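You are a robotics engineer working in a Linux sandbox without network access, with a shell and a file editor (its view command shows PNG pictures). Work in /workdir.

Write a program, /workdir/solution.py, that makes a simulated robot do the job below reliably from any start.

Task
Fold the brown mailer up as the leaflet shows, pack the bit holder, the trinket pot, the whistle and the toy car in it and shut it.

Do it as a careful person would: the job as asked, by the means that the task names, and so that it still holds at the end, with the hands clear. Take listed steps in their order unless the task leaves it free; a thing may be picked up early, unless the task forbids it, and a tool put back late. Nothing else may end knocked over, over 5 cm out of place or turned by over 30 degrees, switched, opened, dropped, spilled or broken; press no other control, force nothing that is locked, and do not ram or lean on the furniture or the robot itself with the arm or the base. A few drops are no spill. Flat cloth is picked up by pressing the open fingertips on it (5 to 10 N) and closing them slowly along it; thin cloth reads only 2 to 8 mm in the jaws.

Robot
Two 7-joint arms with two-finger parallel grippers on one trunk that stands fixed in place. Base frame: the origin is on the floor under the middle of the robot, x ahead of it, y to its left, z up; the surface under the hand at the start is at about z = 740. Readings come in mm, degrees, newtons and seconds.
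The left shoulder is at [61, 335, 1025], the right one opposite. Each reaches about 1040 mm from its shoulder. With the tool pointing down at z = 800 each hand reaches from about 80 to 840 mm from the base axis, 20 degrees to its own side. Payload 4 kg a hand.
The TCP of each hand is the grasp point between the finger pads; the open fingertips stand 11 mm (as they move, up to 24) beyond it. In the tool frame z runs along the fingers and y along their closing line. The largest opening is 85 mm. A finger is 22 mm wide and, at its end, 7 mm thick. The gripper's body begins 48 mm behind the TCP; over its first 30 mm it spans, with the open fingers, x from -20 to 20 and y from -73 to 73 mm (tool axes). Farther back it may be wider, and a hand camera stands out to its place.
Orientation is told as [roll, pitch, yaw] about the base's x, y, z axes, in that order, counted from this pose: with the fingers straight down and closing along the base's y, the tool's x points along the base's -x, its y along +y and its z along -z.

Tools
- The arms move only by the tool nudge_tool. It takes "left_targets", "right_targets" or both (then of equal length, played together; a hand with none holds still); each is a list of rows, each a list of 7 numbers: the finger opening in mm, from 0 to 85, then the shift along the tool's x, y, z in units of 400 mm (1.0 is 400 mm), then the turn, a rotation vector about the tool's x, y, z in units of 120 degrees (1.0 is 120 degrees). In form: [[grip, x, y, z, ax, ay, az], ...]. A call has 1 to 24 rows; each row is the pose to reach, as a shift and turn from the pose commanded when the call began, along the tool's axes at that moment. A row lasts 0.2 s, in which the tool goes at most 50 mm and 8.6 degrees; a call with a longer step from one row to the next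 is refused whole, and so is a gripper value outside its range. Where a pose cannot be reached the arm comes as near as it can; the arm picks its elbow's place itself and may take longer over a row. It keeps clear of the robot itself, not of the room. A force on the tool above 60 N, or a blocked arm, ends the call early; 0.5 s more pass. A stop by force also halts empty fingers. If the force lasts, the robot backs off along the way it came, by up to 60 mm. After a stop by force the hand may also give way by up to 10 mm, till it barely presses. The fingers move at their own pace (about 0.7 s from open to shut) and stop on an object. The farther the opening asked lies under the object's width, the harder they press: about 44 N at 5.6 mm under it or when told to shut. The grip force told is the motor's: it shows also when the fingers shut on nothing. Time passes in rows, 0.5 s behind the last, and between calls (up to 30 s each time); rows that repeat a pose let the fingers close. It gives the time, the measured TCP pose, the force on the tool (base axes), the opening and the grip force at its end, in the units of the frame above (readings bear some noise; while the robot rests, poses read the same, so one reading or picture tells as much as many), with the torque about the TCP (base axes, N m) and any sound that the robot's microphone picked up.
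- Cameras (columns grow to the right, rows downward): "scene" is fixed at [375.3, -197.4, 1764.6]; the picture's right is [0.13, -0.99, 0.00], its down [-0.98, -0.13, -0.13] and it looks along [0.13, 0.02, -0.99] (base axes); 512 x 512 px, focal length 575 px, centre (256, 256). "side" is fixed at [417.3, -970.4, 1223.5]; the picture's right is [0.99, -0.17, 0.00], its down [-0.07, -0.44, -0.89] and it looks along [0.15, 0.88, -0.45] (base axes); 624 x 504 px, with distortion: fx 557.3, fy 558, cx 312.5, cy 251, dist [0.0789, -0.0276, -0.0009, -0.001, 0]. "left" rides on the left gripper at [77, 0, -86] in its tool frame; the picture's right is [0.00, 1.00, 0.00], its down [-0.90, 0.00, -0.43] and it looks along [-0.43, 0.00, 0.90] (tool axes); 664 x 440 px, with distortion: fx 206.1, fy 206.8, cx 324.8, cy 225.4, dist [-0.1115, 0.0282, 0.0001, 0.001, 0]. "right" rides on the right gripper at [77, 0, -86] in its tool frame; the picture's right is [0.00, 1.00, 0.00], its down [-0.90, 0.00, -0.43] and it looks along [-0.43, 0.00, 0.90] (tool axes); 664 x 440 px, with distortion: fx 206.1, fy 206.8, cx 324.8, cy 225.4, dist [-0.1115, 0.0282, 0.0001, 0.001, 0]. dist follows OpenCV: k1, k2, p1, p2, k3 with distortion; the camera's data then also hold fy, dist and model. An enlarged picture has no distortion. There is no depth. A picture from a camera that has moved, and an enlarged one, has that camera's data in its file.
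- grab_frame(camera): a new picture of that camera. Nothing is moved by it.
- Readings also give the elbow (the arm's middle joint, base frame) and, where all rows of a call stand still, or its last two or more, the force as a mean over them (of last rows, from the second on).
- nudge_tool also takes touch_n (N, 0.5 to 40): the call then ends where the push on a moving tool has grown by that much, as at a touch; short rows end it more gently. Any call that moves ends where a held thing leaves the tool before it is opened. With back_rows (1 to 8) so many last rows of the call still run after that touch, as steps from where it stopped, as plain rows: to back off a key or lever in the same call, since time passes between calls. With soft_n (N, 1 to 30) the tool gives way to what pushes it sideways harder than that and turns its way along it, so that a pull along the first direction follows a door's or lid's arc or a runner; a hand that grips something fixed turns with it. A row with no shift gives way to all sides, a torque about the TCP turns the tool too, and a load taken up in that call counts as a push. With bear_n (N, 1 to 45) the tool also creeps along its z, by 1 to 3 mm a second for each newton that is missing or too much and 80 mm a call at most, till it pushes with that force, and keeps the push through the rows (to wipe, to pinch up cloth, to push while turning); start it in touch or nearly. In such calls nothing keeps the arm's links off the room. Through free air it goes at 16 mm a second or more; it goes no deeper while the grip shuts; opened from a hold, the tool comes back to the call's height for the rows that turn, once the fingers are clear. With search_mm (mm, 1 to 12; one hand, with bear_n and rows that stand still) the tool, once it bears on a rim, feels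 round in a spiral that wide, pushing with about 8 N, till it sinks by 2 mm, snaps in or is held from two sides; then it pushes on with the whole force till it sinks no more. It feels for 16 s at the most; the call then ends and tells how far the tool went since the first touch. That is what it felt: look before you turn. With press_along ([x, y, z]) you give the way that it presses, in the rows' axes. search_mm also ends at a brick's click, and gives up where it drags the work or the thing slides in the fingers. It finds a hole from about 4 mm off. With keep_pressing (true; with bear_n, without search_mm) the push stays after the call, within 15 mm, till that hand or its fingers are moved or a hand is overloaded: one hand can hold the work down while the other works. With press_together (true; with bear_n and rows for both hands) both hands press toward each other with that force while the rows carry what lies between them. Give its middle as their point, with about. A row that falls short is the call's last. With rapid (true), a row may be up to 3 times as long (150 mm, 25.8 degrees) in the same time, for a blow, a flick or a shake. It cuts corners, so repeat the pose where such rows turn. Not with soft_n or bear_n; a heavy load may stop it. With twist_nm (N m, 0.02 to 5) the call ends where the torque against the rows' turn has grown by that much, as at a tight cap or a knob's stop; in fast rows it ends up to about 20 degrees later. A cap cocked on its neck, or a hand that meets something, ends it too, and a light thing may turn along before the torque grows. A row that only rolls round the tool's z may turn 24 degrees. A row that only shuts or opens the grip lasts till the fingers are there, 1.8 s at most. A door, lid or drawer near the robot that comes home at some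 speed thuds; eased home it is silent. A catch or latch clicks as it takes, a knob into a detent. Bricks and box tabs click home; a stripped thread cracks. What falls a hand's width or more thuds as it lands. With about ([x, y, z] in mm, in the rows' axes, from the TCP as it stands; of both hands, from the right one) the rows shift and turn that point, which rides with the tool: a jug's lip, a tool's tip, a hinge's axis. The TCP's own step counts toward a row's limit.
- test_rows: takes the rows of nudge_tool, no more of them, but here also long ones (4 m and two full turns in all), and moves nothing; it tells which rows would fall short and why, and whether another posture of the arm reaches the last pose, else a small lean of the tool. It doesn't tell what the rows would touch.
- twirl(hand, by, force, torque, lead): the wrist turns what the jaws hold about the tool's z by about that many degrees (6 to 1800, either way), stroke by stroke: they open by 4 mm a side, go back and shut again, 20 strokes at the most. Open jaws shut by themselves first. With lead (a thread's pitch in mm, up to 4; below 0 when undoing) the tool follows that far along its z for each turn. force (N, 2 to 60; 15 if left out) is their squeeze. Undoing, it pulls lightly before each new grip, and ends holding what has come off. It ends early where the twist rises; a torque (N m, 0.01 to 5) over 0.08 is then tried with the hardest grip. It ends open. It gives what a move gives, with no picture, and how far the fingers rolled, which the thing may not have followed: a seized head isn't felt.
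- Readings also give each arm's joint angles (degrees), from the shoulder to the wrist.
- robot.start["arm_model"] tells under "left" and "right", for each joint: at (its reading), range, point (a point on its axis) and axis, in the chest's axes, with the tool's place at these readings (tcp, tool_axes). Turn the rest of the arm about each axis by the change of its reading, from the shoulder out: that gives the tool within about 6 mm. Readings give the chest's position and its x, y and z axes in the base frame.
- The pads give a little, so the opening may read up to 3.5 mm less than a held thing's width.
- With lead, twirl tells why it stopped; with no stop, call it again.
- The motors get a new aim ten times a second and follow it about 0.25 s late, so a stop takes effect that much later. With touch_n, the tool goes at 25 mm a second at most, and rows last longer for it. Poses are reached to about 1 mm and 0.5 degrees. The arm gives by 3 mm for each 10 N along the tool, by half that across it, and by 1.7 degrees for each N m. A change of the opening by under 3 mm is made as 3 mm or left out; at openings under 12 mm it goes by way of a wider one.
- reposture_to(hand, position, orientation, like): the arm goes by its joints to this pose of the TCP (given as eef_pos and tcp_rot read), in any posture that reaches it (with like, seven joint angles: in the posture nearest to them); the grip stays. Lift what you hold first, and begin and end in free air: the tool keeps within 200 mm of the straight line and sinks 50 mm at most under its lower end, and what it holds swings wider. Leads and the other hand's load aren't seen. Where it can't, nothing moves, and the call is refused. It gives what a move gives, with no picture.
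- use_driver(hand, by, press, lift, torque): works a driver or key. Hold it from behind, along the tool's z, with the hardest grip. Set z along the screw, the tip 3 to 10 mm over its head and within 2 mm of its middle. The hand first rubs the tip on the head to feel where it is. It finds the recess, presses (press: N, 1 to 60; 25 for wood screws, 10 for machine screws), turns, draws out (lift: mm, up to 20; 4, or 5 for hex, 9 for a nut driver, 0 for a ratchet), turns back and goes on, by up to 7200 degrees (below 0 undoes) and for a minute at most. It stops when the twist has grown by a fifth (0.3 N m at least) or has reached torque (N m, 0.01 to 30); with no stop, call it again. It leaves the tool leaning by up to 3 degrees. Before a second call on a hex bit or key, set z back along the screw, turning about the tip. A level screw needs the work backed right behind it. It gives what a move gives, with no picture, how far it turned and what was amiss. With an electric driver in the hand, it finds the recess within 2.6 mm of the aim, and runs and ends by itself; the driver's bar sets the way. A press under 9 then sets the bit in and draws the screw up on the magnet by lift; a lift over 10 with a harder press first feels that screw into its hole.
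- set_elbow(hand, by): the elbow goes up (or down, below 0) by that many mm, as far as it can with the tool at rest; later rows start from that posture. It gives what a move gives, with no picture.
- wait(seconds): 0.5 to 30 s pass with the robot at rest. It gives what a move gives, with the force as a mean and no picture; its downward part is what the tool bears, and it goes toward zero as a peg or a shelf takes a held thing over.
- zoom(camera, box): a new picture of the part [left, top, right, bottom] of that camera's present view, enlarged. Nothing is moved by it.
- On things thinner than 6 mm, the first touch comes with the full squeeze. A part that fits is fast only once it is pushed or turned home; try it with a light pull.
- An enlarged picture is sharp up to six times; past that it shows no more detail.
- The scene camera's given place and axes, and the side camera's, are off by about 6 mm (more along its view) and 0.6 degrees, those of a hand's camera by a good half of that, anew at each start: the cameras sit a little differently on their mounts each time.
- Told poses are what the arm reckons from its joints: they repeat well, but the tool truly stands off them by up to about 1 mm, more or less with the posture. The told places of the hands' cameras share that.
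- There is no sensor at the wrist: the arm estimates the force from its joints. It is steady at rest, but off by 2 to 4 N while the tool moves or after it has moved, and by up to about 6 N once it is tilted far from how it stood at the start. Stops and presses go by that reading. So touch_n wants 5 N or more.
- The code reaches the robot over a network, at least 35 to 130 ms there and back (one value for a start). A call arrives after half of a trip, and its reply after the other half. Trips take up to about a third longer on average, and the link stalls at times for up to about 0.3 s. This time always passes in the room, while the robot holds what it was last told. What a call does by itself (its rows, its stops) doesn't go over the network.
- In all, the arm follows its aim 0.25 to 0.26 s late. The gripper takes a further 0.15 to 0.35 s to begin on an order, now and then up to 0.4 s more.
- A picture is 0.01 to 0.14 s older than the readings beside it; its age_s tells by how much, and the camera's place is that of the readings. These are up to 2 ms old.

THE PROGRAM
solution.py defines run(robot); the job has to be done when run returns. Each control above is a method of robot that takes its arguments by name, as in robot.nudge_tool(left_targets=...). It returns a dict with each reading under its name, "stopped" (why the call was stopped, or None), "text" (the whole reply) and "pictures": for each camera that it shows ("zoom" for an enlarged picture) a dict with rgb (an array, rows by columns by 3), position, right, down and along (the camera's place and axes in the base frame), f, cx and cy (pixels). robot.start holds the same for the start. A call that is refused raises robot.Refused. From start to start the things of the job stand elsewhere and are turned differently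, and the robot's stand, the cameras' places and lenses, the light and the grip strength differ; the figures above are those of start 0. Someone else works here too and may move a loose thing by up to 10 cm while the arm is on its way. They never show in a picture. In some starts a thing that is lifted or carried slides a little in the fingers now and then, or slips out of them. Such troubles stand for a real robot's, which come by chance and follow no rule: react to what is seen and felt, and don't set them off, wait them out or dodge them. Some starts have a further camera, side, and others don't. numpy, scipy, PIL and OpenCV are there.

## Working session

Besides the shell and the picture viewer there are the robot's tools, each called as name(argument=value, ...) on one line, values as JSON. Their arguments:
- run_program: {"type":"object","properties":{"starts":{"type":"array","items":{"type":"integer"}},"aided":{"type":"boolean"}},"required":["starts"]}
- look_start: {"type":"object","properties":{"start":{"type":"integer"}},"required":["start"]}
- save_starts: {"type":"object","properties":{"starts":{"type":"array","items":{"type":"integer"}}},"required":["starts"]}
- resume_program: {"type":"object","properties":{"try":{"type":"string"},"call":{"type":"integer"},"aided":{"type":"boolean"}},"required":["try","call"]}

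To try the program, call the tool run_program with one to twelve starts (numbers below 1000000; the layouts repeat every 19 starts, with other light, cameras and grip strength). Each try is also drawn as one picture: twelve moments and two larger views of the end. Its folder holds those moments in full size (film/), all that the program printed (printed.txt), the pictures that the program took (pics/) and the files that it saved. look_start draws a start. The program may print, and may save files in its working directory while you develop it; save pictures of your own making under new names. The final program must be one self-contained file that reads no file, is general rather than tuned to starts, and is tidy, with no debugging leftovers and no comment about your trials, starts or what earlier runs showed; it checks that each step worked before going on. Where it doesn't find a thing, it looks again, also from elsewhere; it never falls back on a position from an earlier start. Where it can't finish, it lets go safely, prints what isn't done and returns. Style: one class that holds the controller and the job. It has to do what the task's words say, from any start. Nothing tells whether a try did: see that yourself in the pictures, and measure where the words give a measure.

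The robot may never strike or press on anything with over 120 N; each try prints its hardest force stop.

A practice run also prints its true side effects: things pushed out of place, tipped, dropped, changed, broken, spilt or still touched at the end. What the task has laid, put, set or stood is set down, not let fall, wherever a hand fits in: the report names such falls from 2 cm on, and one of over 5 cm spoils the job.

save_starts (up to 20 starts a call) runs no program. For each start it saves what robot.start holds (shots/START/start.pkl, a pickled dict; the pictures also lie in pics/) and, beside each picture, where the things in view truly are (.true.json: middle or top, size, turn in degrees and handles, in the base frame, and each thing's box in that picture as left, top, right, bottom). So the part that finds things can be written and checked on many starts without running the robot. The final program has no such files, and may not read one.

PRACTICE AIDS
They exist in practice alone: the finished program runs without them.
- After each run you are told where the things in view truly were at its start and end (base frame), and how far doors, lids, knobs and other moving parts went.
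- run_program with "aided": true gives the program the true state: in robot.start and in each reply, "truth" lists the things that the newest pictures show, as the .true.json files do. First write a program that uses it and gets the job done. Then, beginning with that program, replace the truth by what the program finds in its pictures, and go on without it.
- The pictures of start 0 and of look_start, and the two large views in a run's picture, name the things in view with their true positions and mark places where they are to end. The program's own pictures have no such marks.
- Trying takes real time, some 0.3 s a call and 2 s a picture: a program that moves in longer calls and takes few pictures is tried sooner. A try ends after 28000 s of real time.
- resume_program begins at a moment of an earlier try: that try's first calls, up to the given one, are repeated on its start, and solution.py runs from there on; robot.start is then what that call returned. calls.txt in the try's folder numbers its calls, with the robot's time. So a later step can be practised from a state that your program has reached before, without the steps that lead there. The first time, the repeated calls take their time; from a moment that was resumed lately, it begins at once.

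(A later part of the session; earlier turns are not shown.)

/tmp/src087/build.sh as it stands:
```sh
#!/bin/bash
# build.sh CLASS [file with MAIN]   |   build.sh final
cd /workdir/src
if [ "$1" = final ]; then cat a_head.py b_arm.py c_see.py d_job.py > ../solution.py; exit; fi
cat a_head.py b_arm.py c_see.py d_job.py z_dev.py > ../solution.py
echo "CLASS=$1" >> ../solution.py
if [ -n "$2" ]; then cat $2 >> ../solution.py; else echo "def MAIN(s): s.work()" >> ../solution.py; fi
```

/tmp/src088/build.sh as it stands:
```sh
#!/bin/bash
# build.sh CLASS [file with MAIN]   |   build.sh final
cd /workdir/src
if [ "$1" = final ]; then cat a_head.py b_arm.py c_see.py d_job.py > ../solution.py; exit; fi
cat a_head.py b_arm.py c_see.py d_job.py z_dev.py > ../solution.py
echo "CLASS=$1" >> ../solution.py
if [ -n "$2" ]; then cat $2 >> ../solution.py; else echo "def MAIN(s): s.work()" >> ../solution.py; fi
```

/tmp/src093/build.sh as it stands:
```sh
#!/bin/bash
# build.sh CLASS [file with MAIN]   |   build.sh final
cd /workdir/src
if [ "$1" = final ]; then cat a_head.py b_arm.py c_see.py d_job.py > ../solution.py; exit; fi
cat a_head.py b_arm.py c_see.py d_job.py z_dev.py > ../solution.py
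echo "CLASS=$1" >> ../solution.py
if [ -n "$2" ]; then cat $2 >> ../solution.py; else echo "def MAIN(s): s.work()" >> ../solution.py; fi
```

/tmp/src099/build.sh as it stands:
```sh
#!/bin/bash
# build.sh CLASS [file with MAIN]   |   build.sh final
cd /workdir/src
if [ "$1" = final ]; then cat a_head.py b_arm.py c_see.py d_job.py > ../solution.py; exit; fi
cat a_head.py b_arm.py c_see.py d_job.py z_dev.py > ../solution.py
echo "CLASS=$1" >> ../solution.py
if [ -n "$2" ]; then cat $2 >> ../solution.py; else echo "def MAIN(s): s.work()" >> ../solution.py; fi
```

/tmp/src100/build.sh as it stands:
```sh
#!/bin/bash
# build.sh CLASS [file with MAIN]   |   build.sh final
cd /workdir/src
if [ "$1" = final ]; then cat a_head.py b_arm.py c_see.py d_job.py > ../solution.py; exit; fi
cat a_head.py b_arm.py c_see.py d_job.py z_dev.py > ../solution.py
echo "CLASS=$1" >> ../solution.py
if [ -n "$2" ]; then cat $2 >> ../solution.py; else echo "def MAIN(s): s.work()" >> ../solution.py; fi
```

run_program(starts=[47517,47510], aided=true)

```text
start 47517: the program ran to its end; ended at 938 s after 573 calls; force stops 0; side effects: none; picture: runs/101_start47517/film.png
truly, at the start (base frame, mm): brown mailer middle [423.0, -237.0, 741.0], turned -86.0 degrees; bit holder middle [430.0, 91.0, 753.0], turned -105.0 degrees; brown mailer inside top [427.0, -237.0, 743.0], turned -86.0 degrees; trinket pot middle [520.0, 46.0, 753.0], turned -98.0 degrees; whistle middle [483.0, 97.0, 752.0], turned -113.0 degrees; toy car middle [585.0, 52.0, 754.0], turned -102.0 degrees; brown mailer right outer wall middle [433.0, -364.0, 741.0], turned to 0.0 degrees (shut 90.0, open 0.0); brown mailer right wall top middle [435.0, -396.0, 741.0], turned to 0.0 degrees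 (shut 90.0, open 0.0); order tray middle [502.0, 73.0, 746.0], turned -108.0 degrees; brown mailer right back ear middle [521.0, -352.0, 741.0], turned to 0.0 degrees (shut 90.0, open 0.0); brown mailer right front ear middle [343.0, -365.0, 741.0], turned to -0.0 degrees (shut 90.0, open 0.0); brown mailer right inner wall middle [437.0, -428.0, 741.0], turned to 0.0 degrees (shut 90.0, open 0.0); brown mailer back wall middle [514.0, -230.0, 741.0], turned to -0.0 degrees (shut 90.0, open 0.0); brown mailer front wall middle [333.0, -244.0, 741.0], turned to 0.0 degrees (shut 90.0, open 0.0); brown mailer right lid wing middle [612.0, -332.0, 741.0], turned to 0.0 degrees (shut 90.0, open 0.0); brown mailer lid middle [602.0, -224.0, 741.0], turned to -0.0 degrees (shut 90.0, open 0.0)
truly, at the end (base frame, mm): brown mailer middle [457.0, -208.0, 741.0], turned -93.0 degrees; bit holder middle [459.0, -160.0, 752.0], turned -94.0 degrees; brown mailer inside top [461.0, -209.0, 743.0], turned -93.0 degrees; trinket pot middle [489.0, -211.0, 752.0], turned 147.0 degrees; whistle middle [433.0, -201.0, 751.0], turned -162.0 degrees; toy car middle [453.0, -260.0, 753.0], turned -94.0 degrees; brown mailer left wall top middle [463.0, -113.0, 800.0], turned to 82.5 degrees (shut 90.0, open 0.0); brown mailer right wall top middle [452.0, -304.0, 800.0], turned to 84.3 degrees (shut 90.0, open 0.0); brown mailer right outer wall middle [451.0, -307.0, 771.0], turned to 89.5 degrees (shut 90.0, open 0.0); brown mailer left outer wall middle [463.0, -110.0, 771.0], turned to 89.6 degrees (shut 90.0, open 0.0); brown mailer right front ear middle [417.0, -301.0, 770.0], turned to 89.5 degrees (shut 90.0, open 0.0); brown mailer left lid wing middle [462.0, -122.0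, 776.0], turned to 89.9 degrees (shut 90.0, open 0.0); brown mailer right lid wing middle [452.0, -295.0, 776.0], turned to 90.5 degrees (shut 90.0, open 0.0); brown mailer left inner wall middle [463.0, -117.0, 772.0], turned to 96.7 degrees (shut 90.0, open 0.0); brown mailer right inner wall middle [452.0, -300.0, 772.0], turned to 95.0 degrees (shut 90.0, open 0.0); brown mailer left front ear middle [428.0, -111.0, 770.0], turned to 89.5 degrees (shut 90.0, open 0.0)
truly, parts that move: brown mailer right outer wall turns from 90 (shut) to 0 (open) degrees: 0 at the start, 0 to 97 on the way, 89.5 at the end; brown mailer right wall top turns from 90 (shut) to 0 (open) degrees: 0 at the start, 0 to 98 on the way, 84.3 at the end; brown mailer right back ear turns from 90 (shut) to 0 (open) degrees: 0 at the start, -9.4 to 131.7 on the way, 89.5 at the end; brown mailer right front ear turns from 90 (shut) to 0 (open) degrees: -0 at the start, -0.1 to 130.7 on the way, 89.5 at the end; brown mailer right inner wall turns from 90 (shut) to 0 (open) degrees: 0 at the start, 0 to 110.1 on the way, 95 at the end; brown mailer back wall turns from 90 (shut) to 0 (open) degrees: -0 at the start, -0 to 139.2 on the way, 91 at the end; brown mailer front wall turns from 90 (shut) to 0 (open) degrees: 0 at the start, 0 to 133.3 on the way, 89.4 at the end; brown mailer right lid wing turns from 90 (shut) to 0 (open) degrees: 0 at the start, -10.5 to 157.4 on the way, 90.5 at the end
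A move was cut short: the bit holder has moved and is gripped too near its end
  (call 441 )
A move was cut short: the toy car has moved and is gripped too near its end
  (call 519 )
The mailer is folded, packed and shut.
elbow 106 at 258 calls 573

start 47510: the program ran to its end; ended at 869 s after 547 calls; force stops 0; side effects: none; picture: runs/101_start47510/film.png
truly, at the start (base frame, mm): brown mailer middle [492.0, -113.0, 741.0], turned -45.0 degrees; bit holder middle [481.0, 265.0, 753.0], turned -87.0 degrees; brown mailer inside top [495.0, -110.0, 743.0], turned -45.0 degrees; trinket pot middle [580.0, 250.0, 753.0], turned -80.0 degrees; whistle middle [529.0, 286.0, 752.0], turned -95.0 degrees; toy car middle [640.0, 275.0, 754.0], turned -84.0 degrees; brown mailer left outer wall middle [401.0, -24.0, 741.0], turned to 0.0 degrees (shut 90.0, open 0.0); brown mailer left wall top middle [378.0, -1.0, 741.0], turned to 0.0 degrees (shut 90.0, open 0.0); brown mailer left front ear middle [343.0, -91.0, 741.0], turned to -0.0 degrees (shut 90.0, open 0.0); brown mailer left inner wall middle [356.0, 21.0, 741.0], turned to 0.0 degrees (shut 90.0, open 0.0); order tray middle [555.0, 270.0, 746.0], turned -90.0 degrees; brown mailer left back ear middle [468.0, 36.0, 741.0], turned to 0.0 degrees (shut 90.0, open 0.0); brown mailer front wall middle [429.0, -178.0, 741.0], turned to 0.0 degrees (shut 90.0, open 0.0); brown mailer back wall middle [556.0, -49.0, 741.0], turned to -0.0 degrees (shut 90.0, open 0.0); brown mailer left lid wing middle [542.0, 92.0, 741.0], turned to 0.0 degrees (shut 90.0, open 0.0); brown mailer lid middle [618.0, 15.0, 741.0], turned to 0.0 degrees (shut 90.0, open 0.0)
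truly, at the end (base frame, mm): brown mailer middle [538.0, -26.0, 741.0], turned -91.0 degrees; bit holder middle [537.0, 22.0, 752.0], turned -92.0 degrees; brown mailer inside top [542.0, -27.0, 743.0], turned -91.0 degrees; trinket pot middle [571.0, -27.0, 752.0], turned 148.0 degrees; whistle middle [513.0, -24.0, 751.0], turned -177.0 degrees; toy car middle [534.0, -78.0, 753.0], turned -92.0 degrees; brown mailer left wall top middle [540.0, 69.0, 800.0], turned to 83.7 degrees (shut 90.0, open 0.0); brown mailer right wall top middle [536.0, -122.0, 800.0], turned to 81.9 degrees (shut 90.0, open 0.0); brown mailer left outer wall middle [540.0, 72.0, 771.0], turned to 89.6 degrees (shut 90.0, open 0.0); brown mailer right outer wall middle [536.0, -125.0, 771.0], turned to 89.6 degrees (shut 90.0, open 0.0); brown mailer left lid wing middle [540.0, 60.0, 776.0], turned to 90.7 degrees (shut 90.0, open 0.0); brown mailer left inner wall middle [540.0, 65.0, 772.0], turned to 95.5 degrees (shut 90.0, open 0.0); brown mailer right lid wing middle [536.0, -114.0, 776.0], turned to 89.8 degrees (shut 90.0, open 0.0); brown mailer left front ear middle [506.0, 69.0, 770.0], turned to 89.5 degrees (shut 90.0, open 0.0); brown mailer right front ear middle [501.0, -121.0, 770.0], turned to 89.5 degrees (shut 90.0, open 0.0); brown mailer right inner wall middle [536.0, -118.0, 772.0], turned to 97.3 degrees (shut 90.0, open 0.0)
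truly, parts that move: brown mailer left outer wall turns from 90 (shut) to 0 (open) degrees: 0 at the start, 0 to 99.8 on the way, 89.6 at the end; brown mailer left wall top turns from 90 (shut) to 0 (open) degrees: 0 at the start, 0 to 98.2 on the way, 83.7 at the end; brown mailer left front ear turns from 90 (shut) to 0 (open) degrees: -0 at the start, -0 to 130.7 on the way, 89.5 at the end; brown mailer left inner wall turns from 90 (shut) to 0 (open) degrees: 0 at the start, 0 to 109.4 on the way, 95.5 at the end; brown mailer left back ear turns from 90 (shut) to 0 (open) degrees: 0 at the start, -2.6 to 128.4 on the way, 89.6 at the end; brown mailer front wall turns from 90 (shut) to 0 (open) degrees: 0 at the start, 0 to 132.4 on the way, 89.1 at the end; brown mailer back wall turns from 90 (shut) to 0 (open) degrees: -0 at the start, -0 to 135.8 on the way, 91.3 at the end; brown mailer left lid wing turns from 90 (shut) to 0 (open) degrees: 0 at the start, -0.9 to 157.5 on the way, 90.7 at the end
A move was cut short: the bit holder has moved and is gripped too near its end
  (call 413 )
A move was cut short: the toy car has moved and is gripped too near its end
  (call 492 )
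The mailer is folded, packed and shut.
elbow 2 at 273 calls 547
```

```bash
cd /workdir; for r in runs/101_*; do echo $r; grep "check_grip\|OFFSET\|LETGO" $r/log.txt | sed 's/#.*//' | cut -c1-160; done
```

```text
runs/101_start47510
  OFFSET bit holder -24
  check_grip 61 bit holder short by [22.2, -24.5] px 1407 true [23.9, 0.3, 19.2] ends [-29.0, 28.0]
LETGO RuntimeError: the bit holder has moved and is gripped too near its end
  check_grip 65 bit holder short by [-2.2, -4.8] px 1416 true [0.6, 0.2, 18.9] ends [-29.0, 28.0]
  check_grip 69 trinket pot short by [-4.0, -4.0] px 1855 true [-0.4, -0.4, 17.5] ends [-24.0, 24.0]
  check_grip 73 whistle short by [-5.3, -5.1] px 866 true [-13.1, 1.3, 18.6] ends [-40.0, 13.0]
  OFFSET toy car 24
  check_grip 77 toy car short by [24.9, -24.8] px 1202 true [23.8, -0.0, 16.3] ends [-28.0, 30.0]
LETGO RuntimeError: the toy car has moved and is gripped too near its end
  check_grip 81 toy car short by [0.1, -1.4] px 1264 true [-0.6, 0.2, 19.9] ends [-28.0, 30.0]
runs/101_start47517
  OFFSET bit holder -24
  check_grip 64 bit holder short by [22.6, -24.1] px 1274 true [25.9, 0.1, 18.3] ends [-29.0, 29.0]
LETGO RuntimeError: the bit holder has moved and is gripped too near its end
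  check_grip 68 bit holder short by [-3.3, -4.0] px 1399 true [0.9, -0.7, 18.7] ends [-29.0, 28.0]
  check_grip 72 trinket pot short by [-3.3, -3.9] px 1803 true [1.5, 0.3, 19.4] ends [-25.0, 24.0]
  check_grip 76 whistle short by [45.0, -6.0] px 197 true [-11.4, 4.9, 19.2] ends [-39.0, 13.0]
  OFFSET toy car 24
  check_grip 80 toy car short by [-23.5, 20.9] px 1246 true [-23.1, -0.9, 19.3] ends [-27.0, 31.0]
LETGO RuntimeError: the toy car has moved and is gripped too near its end
  check_grip 84 toy car short by [-0.9, -0.7] px 1250 true [2.1, -0.2, 16.9] ends [-27.0, 31.0]
```

```bash
cd /workdir; src/build.sh final; cp solution.py /tmp/final102.py; wc solution.py; awk 'length>120' solution.py | wc -l; grep -nE "truth|Dev|open\(" solution.py; python -m py_compile solution.py && echo ok; diff /tmp/final093.py solution.py
```

```text
 1323  8323 69216 solution.py
0
ok
674,675c674,675
<     def things_in(self, view, middle, reach):
<         """The things that a view shows round a place: for each, the points that it covers and its thickest spot."""
---
>     def colours_in(self, view, middle, reach):
>         """For each thing, a map in cells of 1 mm of where a view shows its colour round a place."""
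678a679,683
>         return {name: ndimage.binary_opening(ndimage.binary_closing(shown & (nearest == number)), iterations=2)
>                 for number, name in enumerate(THINGS)}
> 
>     def things_in(self, view, middle, reach):
>         """The things that a view shows round a place: for each, the points that it covers and its thickest spot."""
680,681c685
<         for number, name in enumerate(THINGS):
<             mask = ndimage.binary_opening(ndimage.binary_closing(shown & (nearest == number)), iterations=2)
---
>         for name, mask in self.colours_in(view, middle, reach).items():
1170c1174
<         """Find a thing and stand over it with open jaws. Returns the frame of the grip and the thing's middle."""
---
>         """Find a thing and stand over it with open jaws. Returns the grip's frame and the x of the thing's ends."""
1188,1189c1192,1193
<                     points = apply(np.linalg.inv(frame), np.insert(things[name][0], 2, TABLE, axis=1))
<                     return frame, (points.min(axis=0) + points.max(axis=0)) / 2
---
>                     along = (things[name][0] - frame[:2, 3]) @ frame[:2, 0]
>                     return frame, (along.min(), along.max())
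1218c1222,1230
<     def carry(self, name):
---
>     def sits_askew(self, name, frame, ends):
>         """Whether a look between the fingers shows both ends of the thing shifted; a glint only makes it shorter."""
>         view = {**self.snap("left", frame[None, :3, 3], 70), "screens": []}
>         along, across = ((np.argwhere(self.colours_in(view, frame[:2, 3], 70)[name])[:, ::-1] - 70) @ frame[:2, :2]).T
>         along = along[abs(across) < THINGS[name][1] / 2]
>         shifts = np.subtract((along.min(), along.max()), ends) if len(along) else np.zeros(2)
>         return shifts.min() > 9 or shifts.max() < -9
> 
>     def carry(self, name, wary):
1221c1233
<         frame, middle = self.aim_at(name)
---
>         frame, ends = self.aim_at(name)
1222a1235,1236
>         if wary and self.sits_askew(name, frame, ends):
>             raise RuntimeError(f"the {name} has moved and is gripped too near its end")
1225c1239
<         slot = on_table(*self.place) @ rigid(turn(Z, yaw), (x, y, 0)) @ rigid(np.eye(3), (-middle[0], 0, 0))
---
>         slot = on_table(*self.place) @ rigid(turn(Z, yaw), (x, y, 0)) @ rigid(np.eye(3), -np.mean(ends) * X)
1240c1254
<     def pack(self, _):
---
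>     def pack(self, attempt):
1248c1262
<                     self.carry(name)
---
>                     self.carry(name, wary=attempt < 2)
```

run_program(starts=[133001,133003,133005,133006,133008,133010,133012,133013,133015,133017], aided=false)

```text
start 133001: the program ran to its end; ended at 898 s after 533 calls; force stops 0; side effects: none; picture: runs/102_start133001/film.png
truly, at the start (base frame, mm): brown mailer middle [398.0, -311.0, 741.0], turned -85.0 degrees; bit holder middle [435.0, 142.0, 753.0], turned -98.0 degrees; brown mailer inside top [402.0, -311.0, 743.0], turned -85.0 degrees; trinket pot middle [530.0, 109.0, 753.0], turned -91.0 degrees; whistle middle [487.0, 155.0, 752.0], turned -106.0 degrees; toy car middle [593.0, 123.0, 754.0], turned -95.0 degrees; brown mailer back wall middle [488.0, -304.0, 741.0], turned to -0.0 degrees (shut 90.0, open 0.0); brown mailer right back ear middle [497.0, -426.0, 741.0], turned to 0.0 degrees (shut 90.0, open 0.0); brown mailer lid middle [577.0, -297.0, 741.0], turned to 0.0 degrees (shut 90.0, open 0.0); brown mailer right lid wing middle [587.0, -405.0, 741.0], turned to 0.0 degrees (shut 90.0, open 0.0); brown mailer right outer wall middle [408.0, -439.0, 741.0], turned to 0.0 degrees (shut 90.0, open 0.0); order tray middle [509.0, 134.0, 746.0], turned -101.0 degrees; brown mailer right wall top middle [411.0, -471.0, 741.0], turned to 0.0 degrees (shut 90.0, open 0.0); brown mailer left back ear middle [477.0, -182.0, 741.0], turned to 0.0 degrees (shut 90.0, open 0.0); brown mailer tuck flap middle [662.0, -290.0, 741.0], turned to -0.0 degrees (shut 90.0, open 0.0); brown mailer left lid wing middle [569.0, -189.0, 741.0], turned to 0.0 degrees (shut 90.0, open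 0.0)
truly, at the end (base frame, mm): brown mailer middle [502.0, -133.0, 741.0], turned -96.0 degrees; bit holder middle [506.0, -85.0, 752.0], turned -95.0 degrees; brown mailer inside top [506.0, -134.0, 743.0], turned -96.0 degrees; trinket pot middle [532.0, -137.0, 752.0], turned 142.0 degrees; whistle middle [478.0, -128.0, 751.0], turned -175.0 degrees; toy car middle [497.0, -183.0, 753.0], turned -95.0 degrees; brown mailer left wall top middle [511.0, -38.0, 800.0], turned to 82.7 degrees (shut 90.0, open 0.0); brown mailer right wall top middle [493.0, -228.0, 800.0], turned to 84.5 degrees (shut 90.0, open 0.0); brown mailer left outer wall middle [512.0, -35.0, 771.0], turned to 89.6 degrees (shut 90.0, open 0.0); brown mailer right outer wall middle [493.0, -231.0, 771.0], turned to 89.5 degrees (shut 90.0, open 0.0); order tray middle [509.0, 133.0, 746.0], turned -101.0 degrees; brown mailer left lid wing middle [510.0, -47.0, 776.0], turned to 90.8 degrees (shut 90.0, open 0.0); brown mailer right front ear middle [459.0, -225.0, 770.0], turned to 89.5 degrees (shut 90.0, open 0.0); brown mailer right lid wing middle [494.0, -219.0, 776.0], turned to 91.1 degrees (shut 90.0, open 0.0); brown mailer left inner wall middle [511.0, -42.0, 772.0], turned to 96.5 degrees (shut 90.0, open 0.0); brown mailer right inner wall middle [493.0, -224.0, 772.0], turned to 94.8 degrees (shut 90.0, open 0.0)
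truly, parts that move: brown mailer back wall turns from 90 (shut) to 0 (open) degrees: -0 at the start, -0 to 138.9 on the way, 91.1 at the end; brown mailer right back ear turns from 90 (shut) to 0 (open) degrees: 0 at the start, -8.7 to 129.7 on the way, 89.5 at the end; brown mailer lid turns from 90 (shut) to 0 (open) degrees: 0 at the start, -68.1 to 91.1 on the way, 91 at the end; brown mailer right lid wing turns from 90 (shut) to 0 (open) degrees: 0 at the start, -10.5 to 157.2 on the way, 91.1 at the end; brown mailer right outer wall turns from 90 (shut) to 0 (open) degrees: 0 at the start, 0 to 97.3 on the way, 89.5 at the end; brown mailer right wall top turns from 90 (shut) to 0 (open) degrees: 0 at the start, 0 to 98.1 on the way, 84.5 at the end; brown mailer left back ear turns from 90 (shut) to 0 (open) degrees: 0 at the start, -8.7 to 128 on the way, 89.6 at the end; brown mailer tuck flap turns from 90 (shut) to 0 (open) degrees: -0 at the start, -0 to 111.1 on the way, 88.5 at the end
The mailer is folded, packed and shut.

start 133003: the program ran to its end; ended at 871 s after 512 calls; force stops 0; side effects: none; picture: runs/102_start133003/film.png
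truly, at the start (base frame, mm): brown mailer middle [439.0, -164.0, 741.0], turned -78.0 degrees; bit holder middle [431.0, 165.0, 753.0], turned -87.0 degrees; brown mailer inside top [443.0, -163.0, 743.0], turned -78.0 degrees; trinket pot middle [530.0, 150.0, 753.0], turned -80.0 degrees; whistle middle [479.0, 186.0, 752.0], turned -95.0 degrees; toy car middle [590.0, 175.0, 754.0], turned -84.0 degrees; order tray middle [505.0, 170.0, 746.0], turned -90.0 degrees; brown mailer back wall middle [527.0, -145.0, 741.0], turned to -0.0 degrees (shut 90.0, open 0.0); brown mailer right back ear middle [551.0, -265.0, 741.0], turned to 0.0 degrees (shut 90.0, open 0.0); brown mailer left inner wall middle [399.0, 24.0, 741.0], turned to 0.0 degrees (shut 90.0, open 0.0); brown mailer right outer wall middle [465.0, -288.0, 741.0], turned to 0.0 degrees (shut 90.0, open 0.0); brown mailer right wall top middle [472.0, -320.0, 741.0], turned to 0.0 degrees (shut 90.0, open 0.0); brown mailer lid middle [614.0, -127.0, 741.0], turned to -0.0 degrees (shut 90.0, open 0.0); brown mailer right lid wing middle [638.0, -232.0, 741.0], turned to 0.0 degrees (shut 90.0, open 0.0); brown mailer left back ear middle [501.0, -26.0, 741.0], turned to 0.0 degrees (shut 90.0, open 0.0); brown mailer left wall top middle [406.0, -7.0, 741.0], turned to 0.0 degrees (shut 90.0, open 0.0)
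truly, at the end (base frame, mm): brown mailer middle [519.0, -123.0, 741.0], turned -93.0 degrees; bit holder middle [520.0, -75.0, 752.0], turned -93.0 degrees; brown mailer inside top [523.0, -123.0, 743.0], turned -93.0 degrees; trinket pot middle [550.0, -125.0, 752.0], turned 147.0 degrees; whistle middle [492.0, -119.0, 751.0], turned -171.0 degrees; toy car middle [515.0, -174.0, 753.0], turned -93.0 degrees; brown mailer left wall top middle [524.0, -28.0, 800.0], turned to 82.9 degrees (shut 90.0, open 0.0); brown mailer right wall top middle [515.0, -218.0, 800.0], turned to 82.9 degrees (shut 90.0, open 0.0); brown mailer left outer wall middle [524.0, -25.0, 771.0], turned to 89.6 degrees (shut 90.0, open 0.0); brown mailer right outer wall middle [515.0, -222.0, 771.0], turned to 89.6 degrees (shut 90.0, open 0.0); brown mailer left lid wing middle [523.0, -36.0, 776.0], turned to 89.0 degrees (shut 90.0, open 0.0); brown mailer left inner wall middle [524.0, -32.0, 772.0], turned to 96.3 degrees (shut 90.0, open 0.0); brown mailer left front ear middle [489.0, -27.0, 770.0], turned to 89.5 degrees (shut 90.0, open 0.0); brown mailer right front ear middle [480.0, -217.0, 770.0], turned to 89.5 degrees (shut 90.0, open 0.0); brown mailer right lid wing middle [515.0, -210.0, 776.0], turned to 90.6 degrees (shut 90.0, open 0.0); brown mailer right inner wall middle [515.0, -214.0, 772.0], turned to 96.4 degrees (shut 90.0, open 0.0)
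truly, parts that move: brown mailer back wall turns from 90 (shut) to 0 (open) degrees: -0 at the start, -0 to 139.2 on the way, 91.1 at the end; brown mailer right back ear turns from 90 (shut) to 0 (open) degrees: 0 at the start, -9.3 to 130 on the way, 89.5 at the end; brown mailer left inner wall turns from 90 (shut) to 0 (open) degrees: 0 at the start, 0 to 108.4 on the way, 96.3 at the end; brown mailer right outer wall turns from 90 (shut) to 0 (open) degrees: 0 at the start, 0 to 96.7 on the way, 89.6 at the end; brown mailer right wall top turns from 90 (shut) to 0 (open) degrees: 0 at the start, 0 to 98.1 on the way, 82.9 at the end; brown mailer lid turns from 90 (shut) to 0 (open) degrees: -0 at the start, -68.7 to 91.1 on the way, 91.1 at the end; brown mailer right lid wing turns from 90 (shut) to 0 (open) degrees: 0 at the start, -11.1 to 156.2 on the way, 90.6 at the end; brown mailer left back ear turns from 90 (shut) to 0 (open) degrees: 0 at the start, -9.3 to 128.6 on the way, 89.6 at the end
A move was cut short: the whistle is not in the jaws
The mailer is folded, packed and shut.

start 133005: the program ran to its end; ended at 875 s after 505 calls; force stops 0; side effects: none; picture: runs/102_start133005/film.png
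truly, at the start (base frame, mm): brown mailer middle [327.0, -186.0, 741.0], turned -96.0 degrees; bit holder middle [382.0, 170.0, 753.0], turned -86.0 degrees; brown mailer inside top [331.0, -187.0, 743.0], turned -96.0 degrees; trinket pot middle [481.0, 157.0, 753.0], turned -79.0 degrees; whistle middle [430.0, 193.0, 752.0], turned -94.0 degrees; toy car middle [541.0, 184.0, 754.0], turned -83.0 degrees; order tray middle [456.0, 177.0, 746.0], turned -89.0 degrees; brown mailer lid middle [506.0, -204.0, 741.0], turned to -0.0 degrees (shut 90.0, open 0.0); brown mailer left lid wing middle [518.0, -96.0, 741.0], turned to 0.0 degrees (shut 90.0, open 0.0); brown mailer tuck flap middle [591.0, -212.0, 741.0], turned to -0.0 degrees (shut 90.0, open 0.0); brown mailer back wall middle [417.0, -195.0, 741.0], turned to -0.0 degrees (shut 90.0, open 0.0); brown mailer left back ear middle [428.0, -73.0, 741.0], turned to 0.0 degrees (shut 90.0, open 0.0); brown mailer right lid wing middle [496.0, -312.0, 741.0], turned to 0.0 degrees (shut 90.0, open 0.0); brown mailer right back ear middle [404.0, -317.0, 741.0], turned to 0.0 degrees (shut 90.0, open 0.0); brown mailer left outer wall middle [340.0, -60.0, 741.0], turned to 0.0 degrees (shut 90.0, open 0.0); leaflet middle [825.0, -154.0, 873.0], turned -71.0 degrees
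truly, at the end (base frame, mm): brown mailer middle [448.0, -121.0, 741.0], turned -97.0 degrees; bit holder middle [452.0, -74.0, 752.0], turned -97.0 degrees; brown mailer inside top [452.0, -122.0, 743.0], turned -97.0 degrees; trinket pot middle [479.0, -127.0, 752.0], turned 132.0 degrees; whistle middle [423.0, -118.0, 751.0], turned 177.0 degrees; toy car middle [439.0, -171.0, 753.0], turned -97.0 degrees; brown mailer left wall top middle [459.0, -27.0, 800.0], turned to 83.9 degrees (shut 90.0, open 0.0); brown mailer right wall top middle [437.0, -216.0, 800.0], turned to 83.5 degrees (shut 90.0, open 0.0); brown mailer left outer wall middle [459.0, -23.0, 771.0], turned to 89.6 degrees (shut 90.0, open 0.0); brown mailer right outer wall middle [437.0, -219.0, 771.0], turned to 89.6 degrees (shut 90.0, open 0.0); brown mailer left lid wing middle [458.0, -35.0, 776.0], turned to 90.2 degrees (shut 90.0, open 0.0); brown mailer left inner wall middle [458.0, -31.0, 772.0], turned to 95.3 degrees (shut 90.0, open 0.0); brown mailer left front ear middle [424.0, -23.0, 770.0], turned to 89.5 degrees (shut 90.0, open 0.0); brown mailer right lid wing middle [438.0, -208.0, 776.0], turned to 89.5 degrees (shut 90.0, open 0.0); brown mailer right front ear middle [403.0, -212.0, 770.0], turned to 89.5 degrees (shut 90.0, open 0.0); brown mailer right inner wall middle [437.0, -212.0, 772.0], turned to 95.7 degrees (shut 90.0, open 0.0)
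truly, parts that move: brown mailer lid turns from 90 (shut) to 0 (open) degrees: -0 at the start, -68.5 to 90.9 on the way, 90.9 at the end; brown mailer left lid wing turns from 90 (shut) to 0 (open) degrees: 0 at the start, -0.8 to 156.9 on the way, 90.2 at the end; brown mailer tuck flap turns from 90 (shut) to 0 (open) degrees: -0 at the start, -0 to 111.5 on the way, 88.6 at the end; brown mailer back wall turns from 90 (shut) to 0 (open) degrees: -0 at the start, -0 to 140.3 on the way, 91.3 at the end; brown mailer left back ear turns from 90 (shut) to 0 (open) degrees: 0 at the start, -11.6 to 129.3 on the way, 89.6 at the end; brown mailer right lid wing turns from 90 (shut) to 0 (open) degrees: 0 at the start, -9 to 155.2 on the way, 89.5 at the end; brown mailer right back ear turns from 90 (shut) to 0 (open) degrees: 0 at the start, -11.6 to 128.6 on the way, 89.5 at the end; brown mailer left outer wall turns from 90 (shut) to 0 (open) degrees: 0 at the start, 0 to 101.9 on the way, 89.6 at the end
The mailer is folded, packed and shut.

start 133006: the program ran to its end; ended at 833 s after 501 calls; force stops 0; side effects: none; picture: runs/102_start133006/film.png
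truly, at the start (base frame, mm): brown mailer middle [388.0, -100.0, 741.0], turned -89.0 degrees; bit holder middle [373.0, 219.0, 753.0], turned -91.0 degrees; brown mailer inside top [392.0, -100.0, 743.0], turned -89.0 degrees; trinket pot middle [471.0, 197.0, 753.0], turned -84.0 degrees; whistle middle [423.0, 237.0, 752.0], turned -99.0 degrees; toy car middle [532.0, 217.0, 754.0], turned -88.0 degrees; order tray middle [447.0, 218.0, 746.0], turned -94.0 degrees; brown mailer back wall middle [478.0, -99.0, 741.0], turned to -0.0 degrees (shut 90.0, open 0.0); brown mailer left back ear middle [475.0, 23.0, 741.0], turned to 0.0 degrees (shut 90.0, open 0.0); brown mailer lid middle [567.0, -98.0, 741.0], turned to -0.0 degrees (shut 90.0, open 0.0); brown mailer left outer wall middle [386.0, 27.0, 741.0], turned to 0.0 degrees (shut 90.0, open 0.0); brown mailer right back ear middle [479.0, -221.0, 741.0], turned to 0.0 degrees (shut 90.0, open 0.0); brown mailer left lid wing middle [567.0, 11.0, 741.0], turned to 0.0 degrees (shut 90.0, open 0.0); brown mailer right outer wall middle [389.0, -228.0, 741.0], turned to 0.0 degrees (shut 90.0, open 0.0); brown mailer front wall middle [297.0, -102.0, 741.0], turned to 0.0 degrees (shut 90.0, open 0.0); brown mailer left wall top middle [385.0, 60.0, 741.0], turned to 0.0 degrees (shut 90.0, open 0.0)
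truly, at the end (base frame, mm): brown mailer middle [502.0, -83.0, 741.0], turned -93.0 degrees; bit holder middle [504.0, -34.0, 752.0], turned -93.0 degrees; brown mailer inside top [506.0, -84.0, 743.0], turned -93.0 degrees; trinket pot middle [534.0, -85.0, 752.0], turned 147.0 degrees; whistle middle [476.0, -81.0, 751.0], turned -180.0 degrees; toy car middle [498.0, -134.0, 753.0], turned -93.0 degrees; brown mailer right wall top middle [496.0, -178.0, 800.0], turned to 83.3 degrees (shut 90.0, open 0.0); brown mailer left wall top middle [508.0, 12.0, 800.0], turned to 83.2 degrees (shut 90.0, open 0.0); brown mailer right outer wall middle [496.0, -182.0, 771.0], turned to 89.6 degrees (shut 90.0, open 0.0); brown mailer left outer wall middle [508.0, 15.0, 771.0], turned to 89.6 degrees (shut 90.0, open 0.0); brown mailer right lid wing middle [497.0, -170.0, 776.0], turned to 89.4 degrees (shut 90.0, open 0.0); brown mailer right front ear middle [462.0, -176.0, 770.0], turned to 89.5 degrees (shut 90.0, open 0.0); brown mailer left lid wing middle [507.0, 3.0, 776.0], turned to 91.2 degrees (shut 90.0, open 0.0); brown mailer right inner wall middle [496.0, -175.0, 772.0], turned to 96.0 degrees (shut 90.0, open 0.0); brown mailer left inner wall middle [508.0, 8.0, 772.0], turned to 96.1 degrees (shut 90.0, open 0.0); brown mailer left front ear middle [473.0, 14.0, 770.0], turned to 89.5 degrees (shut 90.0, open 0.0)
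truly, parts that move: brown mailer back wall turns from 90 (shut) to 0 (open) degrees: -0 at the start, -0 to 138.8 on the way, 91.1 at the end; brown mailer left back ear turns from 90 (shut) to 0 (open) degrees: 0 at the start, -8.5 to 127.3 on the way, 89.6 at the end; brown mailer lid turns from 90 (shut) to 0 (open) degrees: -0 at the start, -67.7 to 91.1 on the way, 91.1 at the end; brown mailer left outer wall turns from 90 (shut) to 0 (open) degrees: 0 at the start, 0 to 99.1 on the way, 89.6 at the end; brown mailer right back ear turns from 90 (shut) to 0 (open) degrees: 0 at the start, -8.5 to 129.4 on the way, 89.5 at the end; brown mailer left lid wing turns from 90 (shut) to 0 (open) degrees: 0 at the start, 0 to 158.4 on the way, 91.2 at the end; brown mailer right outer wall turns from 90 (shut) to 0 (open) degrees: 0 at the start, 0 to 96.6 on the way, 89.6 at the end; brown mailer front wall turns from 90 (shut) to 0 (open) degrees: 0 at the start, 0 to 132.1 on the way, 89.2 at the end
The mailer is folded, packed and shut.

start 133008: the program ran to its end; ended at 857 s after 531 calls; force stops 0; side effects: none; picture: runs/102_start133008/film.png
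truly, at the start (base frame, mm): brown mailer middle [390.0, -221.0, 741.0], turned -113.0 degrees; bit holder middle [332.0, 157.0, 753.0], turned -85.0 degrees; brown mailer inside top [393.0, -223.0, 743.0], turned -113.0 degrees; trinket pot middle [431.0, 147.0, 753.0], turned -78.0 degrees; whistle middle [379.0, 181.0, 752.0], turned -93.0 degrees; toy car middle [490.0, 174.0, 754.0], turned -82.0 degrees; brown mailer back wall middle [473.0, -256.0, 741.0], turned to -0.0 degrees (shut 90.0, open 0.0); brown mailer left back ear middle [519.0, -143.0, 741.0], turned to 0.0 degrees (shut 90.0, open 0.0); brown mailer left lid wing middle [598.0, -191.0, 741.0], turned to 0.0 degrees (shut 90.0, open 0.0); brown mailer lid middle [555.0, -291.0, 741.0], turned to -0.0 degrees (shut 90.0, open 0.0); brown mailer left outer wall middle [439.0, -104.0, 741.0], turned to 0.0 degrees (shut 90.0, open 0.0); brown mailer left wall top middle [452.0, -74.0, 741.0], turned to 0.0 degrees (shut 90.0, open 0.0); brown mailer left inner wall middle [464.0, -45.0, 741.0], turned to 0.0 degrees (shut 90.0, open 0.0); brown mailer tuck flap middle [634.0, -324.0, 741.0], turned to -0.0 degrees (shut 90.0, open 0.0); brown mailer right back ear middle [425.0, -369.0, 741.0], turned to 0.0 degrees (shut 90.0, open 0.0); brown mailer right lid wing middle [514.0, -391.0, 741.0], turned to 0.0 degrees (shut 90.0, open 0.0)
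truly, at the end (base frame, mm): brown mailer middle [471.0, -110.0, 741.0], turned -92.0 degrees; bit holder middle [471.0, -61.0, 752.0], turned -93.0 degrees; brown mailer inside top [475.0, -111.0, 743.0], turned -92.0 degrees; trinket pot middle [502.0, -112.0, 752.0], turned 146.0 degrees; whistle middle [446.0, -108.0, 751.0], turned -177.0 degrees; toy car middle [468.0, -163.0, 753.0], turned -92.0 degrees; brown mailer left wall top middle [474.0, -15.0, 800.0], turned to 82.5 degrees (shut 90.0, open 0.0); brown mailer right wall top middle [468.0, -206.0, 800.0], turned to 83.7 degrees (shut 90.0, open 0.0); brown mailer left outer wall middle [475.0, -12.0, 771.0], turned to 89.6 degrees (shut 90.0, open 0.0); brown mailer right outer wall middle [468.0, -209.0, 771.0], turned to 89.6 degrees (shut 90.0, open 0.0); brown mailer left lid wing middle [474.0, -24.0, 776.0], turned to 90.4 degrees (shut 90.0, open 0.0); brown mailer left inner wall middle [474.0, -19.0, 772.0], turned to 96.7 degrees (shut 90.0, open 0.0); brown mailer left front ear middle [440.0, -14.0, 770.0], turned to 89.5 degrees (shut 90.0, open 0.0); brown mailer right front ear middle [433.0, -204.0, 770.0], turned to 89.5 degrees (shut 90.0, open 0.0); brown mailer right lid wing middle [468.0, -197.0, 776.0], turned to 90.9 degrees (shut 90.0, open 0.0); brown mailer right inner wall middle [468.0, -202.0, 772.0], turned to 95.5 degrees (shut 90.0, open 0.0)
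truly, parts that move: brown mailer back wall turns from 90 (shut) to 0 (open) degrees: -0 at the start, -0 to 140.2 on the way, 91.1 at the end; brown mailer left back ear turns from 90 (shut) to 0 (open) degrees: 0 at the start, -11.5 to 130.1 on the way, 89.6 at the end; brown mailer left lid wing turns from 90 (shut) to 0 (open) degrees: 0 at the start, 0 to 157.9 on the way, 90.4 at the end; brown mailer lid turns from 90 (shut) to 0 (open) degrees: -0 at the start, -68.9 to 91.2 on the way, 91.1 at the end; brown mailer left outer wall turns from 90 (shut) to 0 (open) degrees: 0 at the start, 0 to 102.7 on the way, 89.6 at the end; brown mailer left wall top turns from 90 (shut) to 0 (open) degrees: 0 at the start, -0.1 to 97.7 on the way, 82.5 at the end; brown mailer left inner wall turns from 90 (shut) to 0 (open) degrees: 0 at the start, 0 to 110 on the way, 96.7 at the end; brown mailer tuck flap turns from 90 (shut) to 0 (open) degrees: -0 at the start, -0 to 111.7 on the way, 88.4 at the end
The mailer is folded, packed and shut.

start 133010: the program ran to its end; ended at 891 s after 509 calls; force stops 0; side effects: none; picture: runs/102_start133010/film.png
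truly, at the start (base frame, mm): brown mailer middle [492.0, -113.0, 741.0], turned -45.0 degrees; bit holder middle [481.0, 265.0, 753.0], turned -87.0 degrees; brown mailer inside top [495.0, -110.0, 743.0], turned -45.0 degrees; trinket pot middle [580.0, 250.0, 753.0], turned -80.0 degrees; whistle middle [529.0, 286.0, 752.0], turned -95.0 degrees; toy car middle [640.0, 275.0, 754.0], turned -84.0 degrees; order tray middle [555.0, 270.0, 746.0], turned -90.0 degrees; brown mailer back wall middle [556.0, -49.0, 741.0], turned to -0.0 degrees (shut 90.0, open 0.0); brown mailer right back ear middle [642.0, -135.0, 741.0], turned to 0.0 degrees (shut 90.0, open 0.0); brown mailer right outer wall middle [583.0, -203.0, 741.0], turned to 0.0 degrees (shut 90.0, open 0.0); brown mailer front wall middle [429.0, -178.0, 741.0], turned to 0.0 degrees (shut 90.0, open 0.0); brown mailer lid middle [618.0, 15.0, 741.0], turned to 0.0 degrees (shut 90.0, open 0.0); brown mailer right wall top middle [606.0, -225.0, 741.0], turned to 0.0 degrees (shut 90.0, open 0.0); brown mailer left back ear middle [468.0, 36.0, 741.0], turned to 0.0 degrees (shut 90.0, open 0.0); brown mailer left outer wall middle [401.0, -24.0, 741.0], turned to 0.0 degrees (shut 90.0, open 0.0); brown mailer right lid wing middle [696.0, -60.0, 741.0], turned to 0.0 degrees (shut 90.0, open 0.0)
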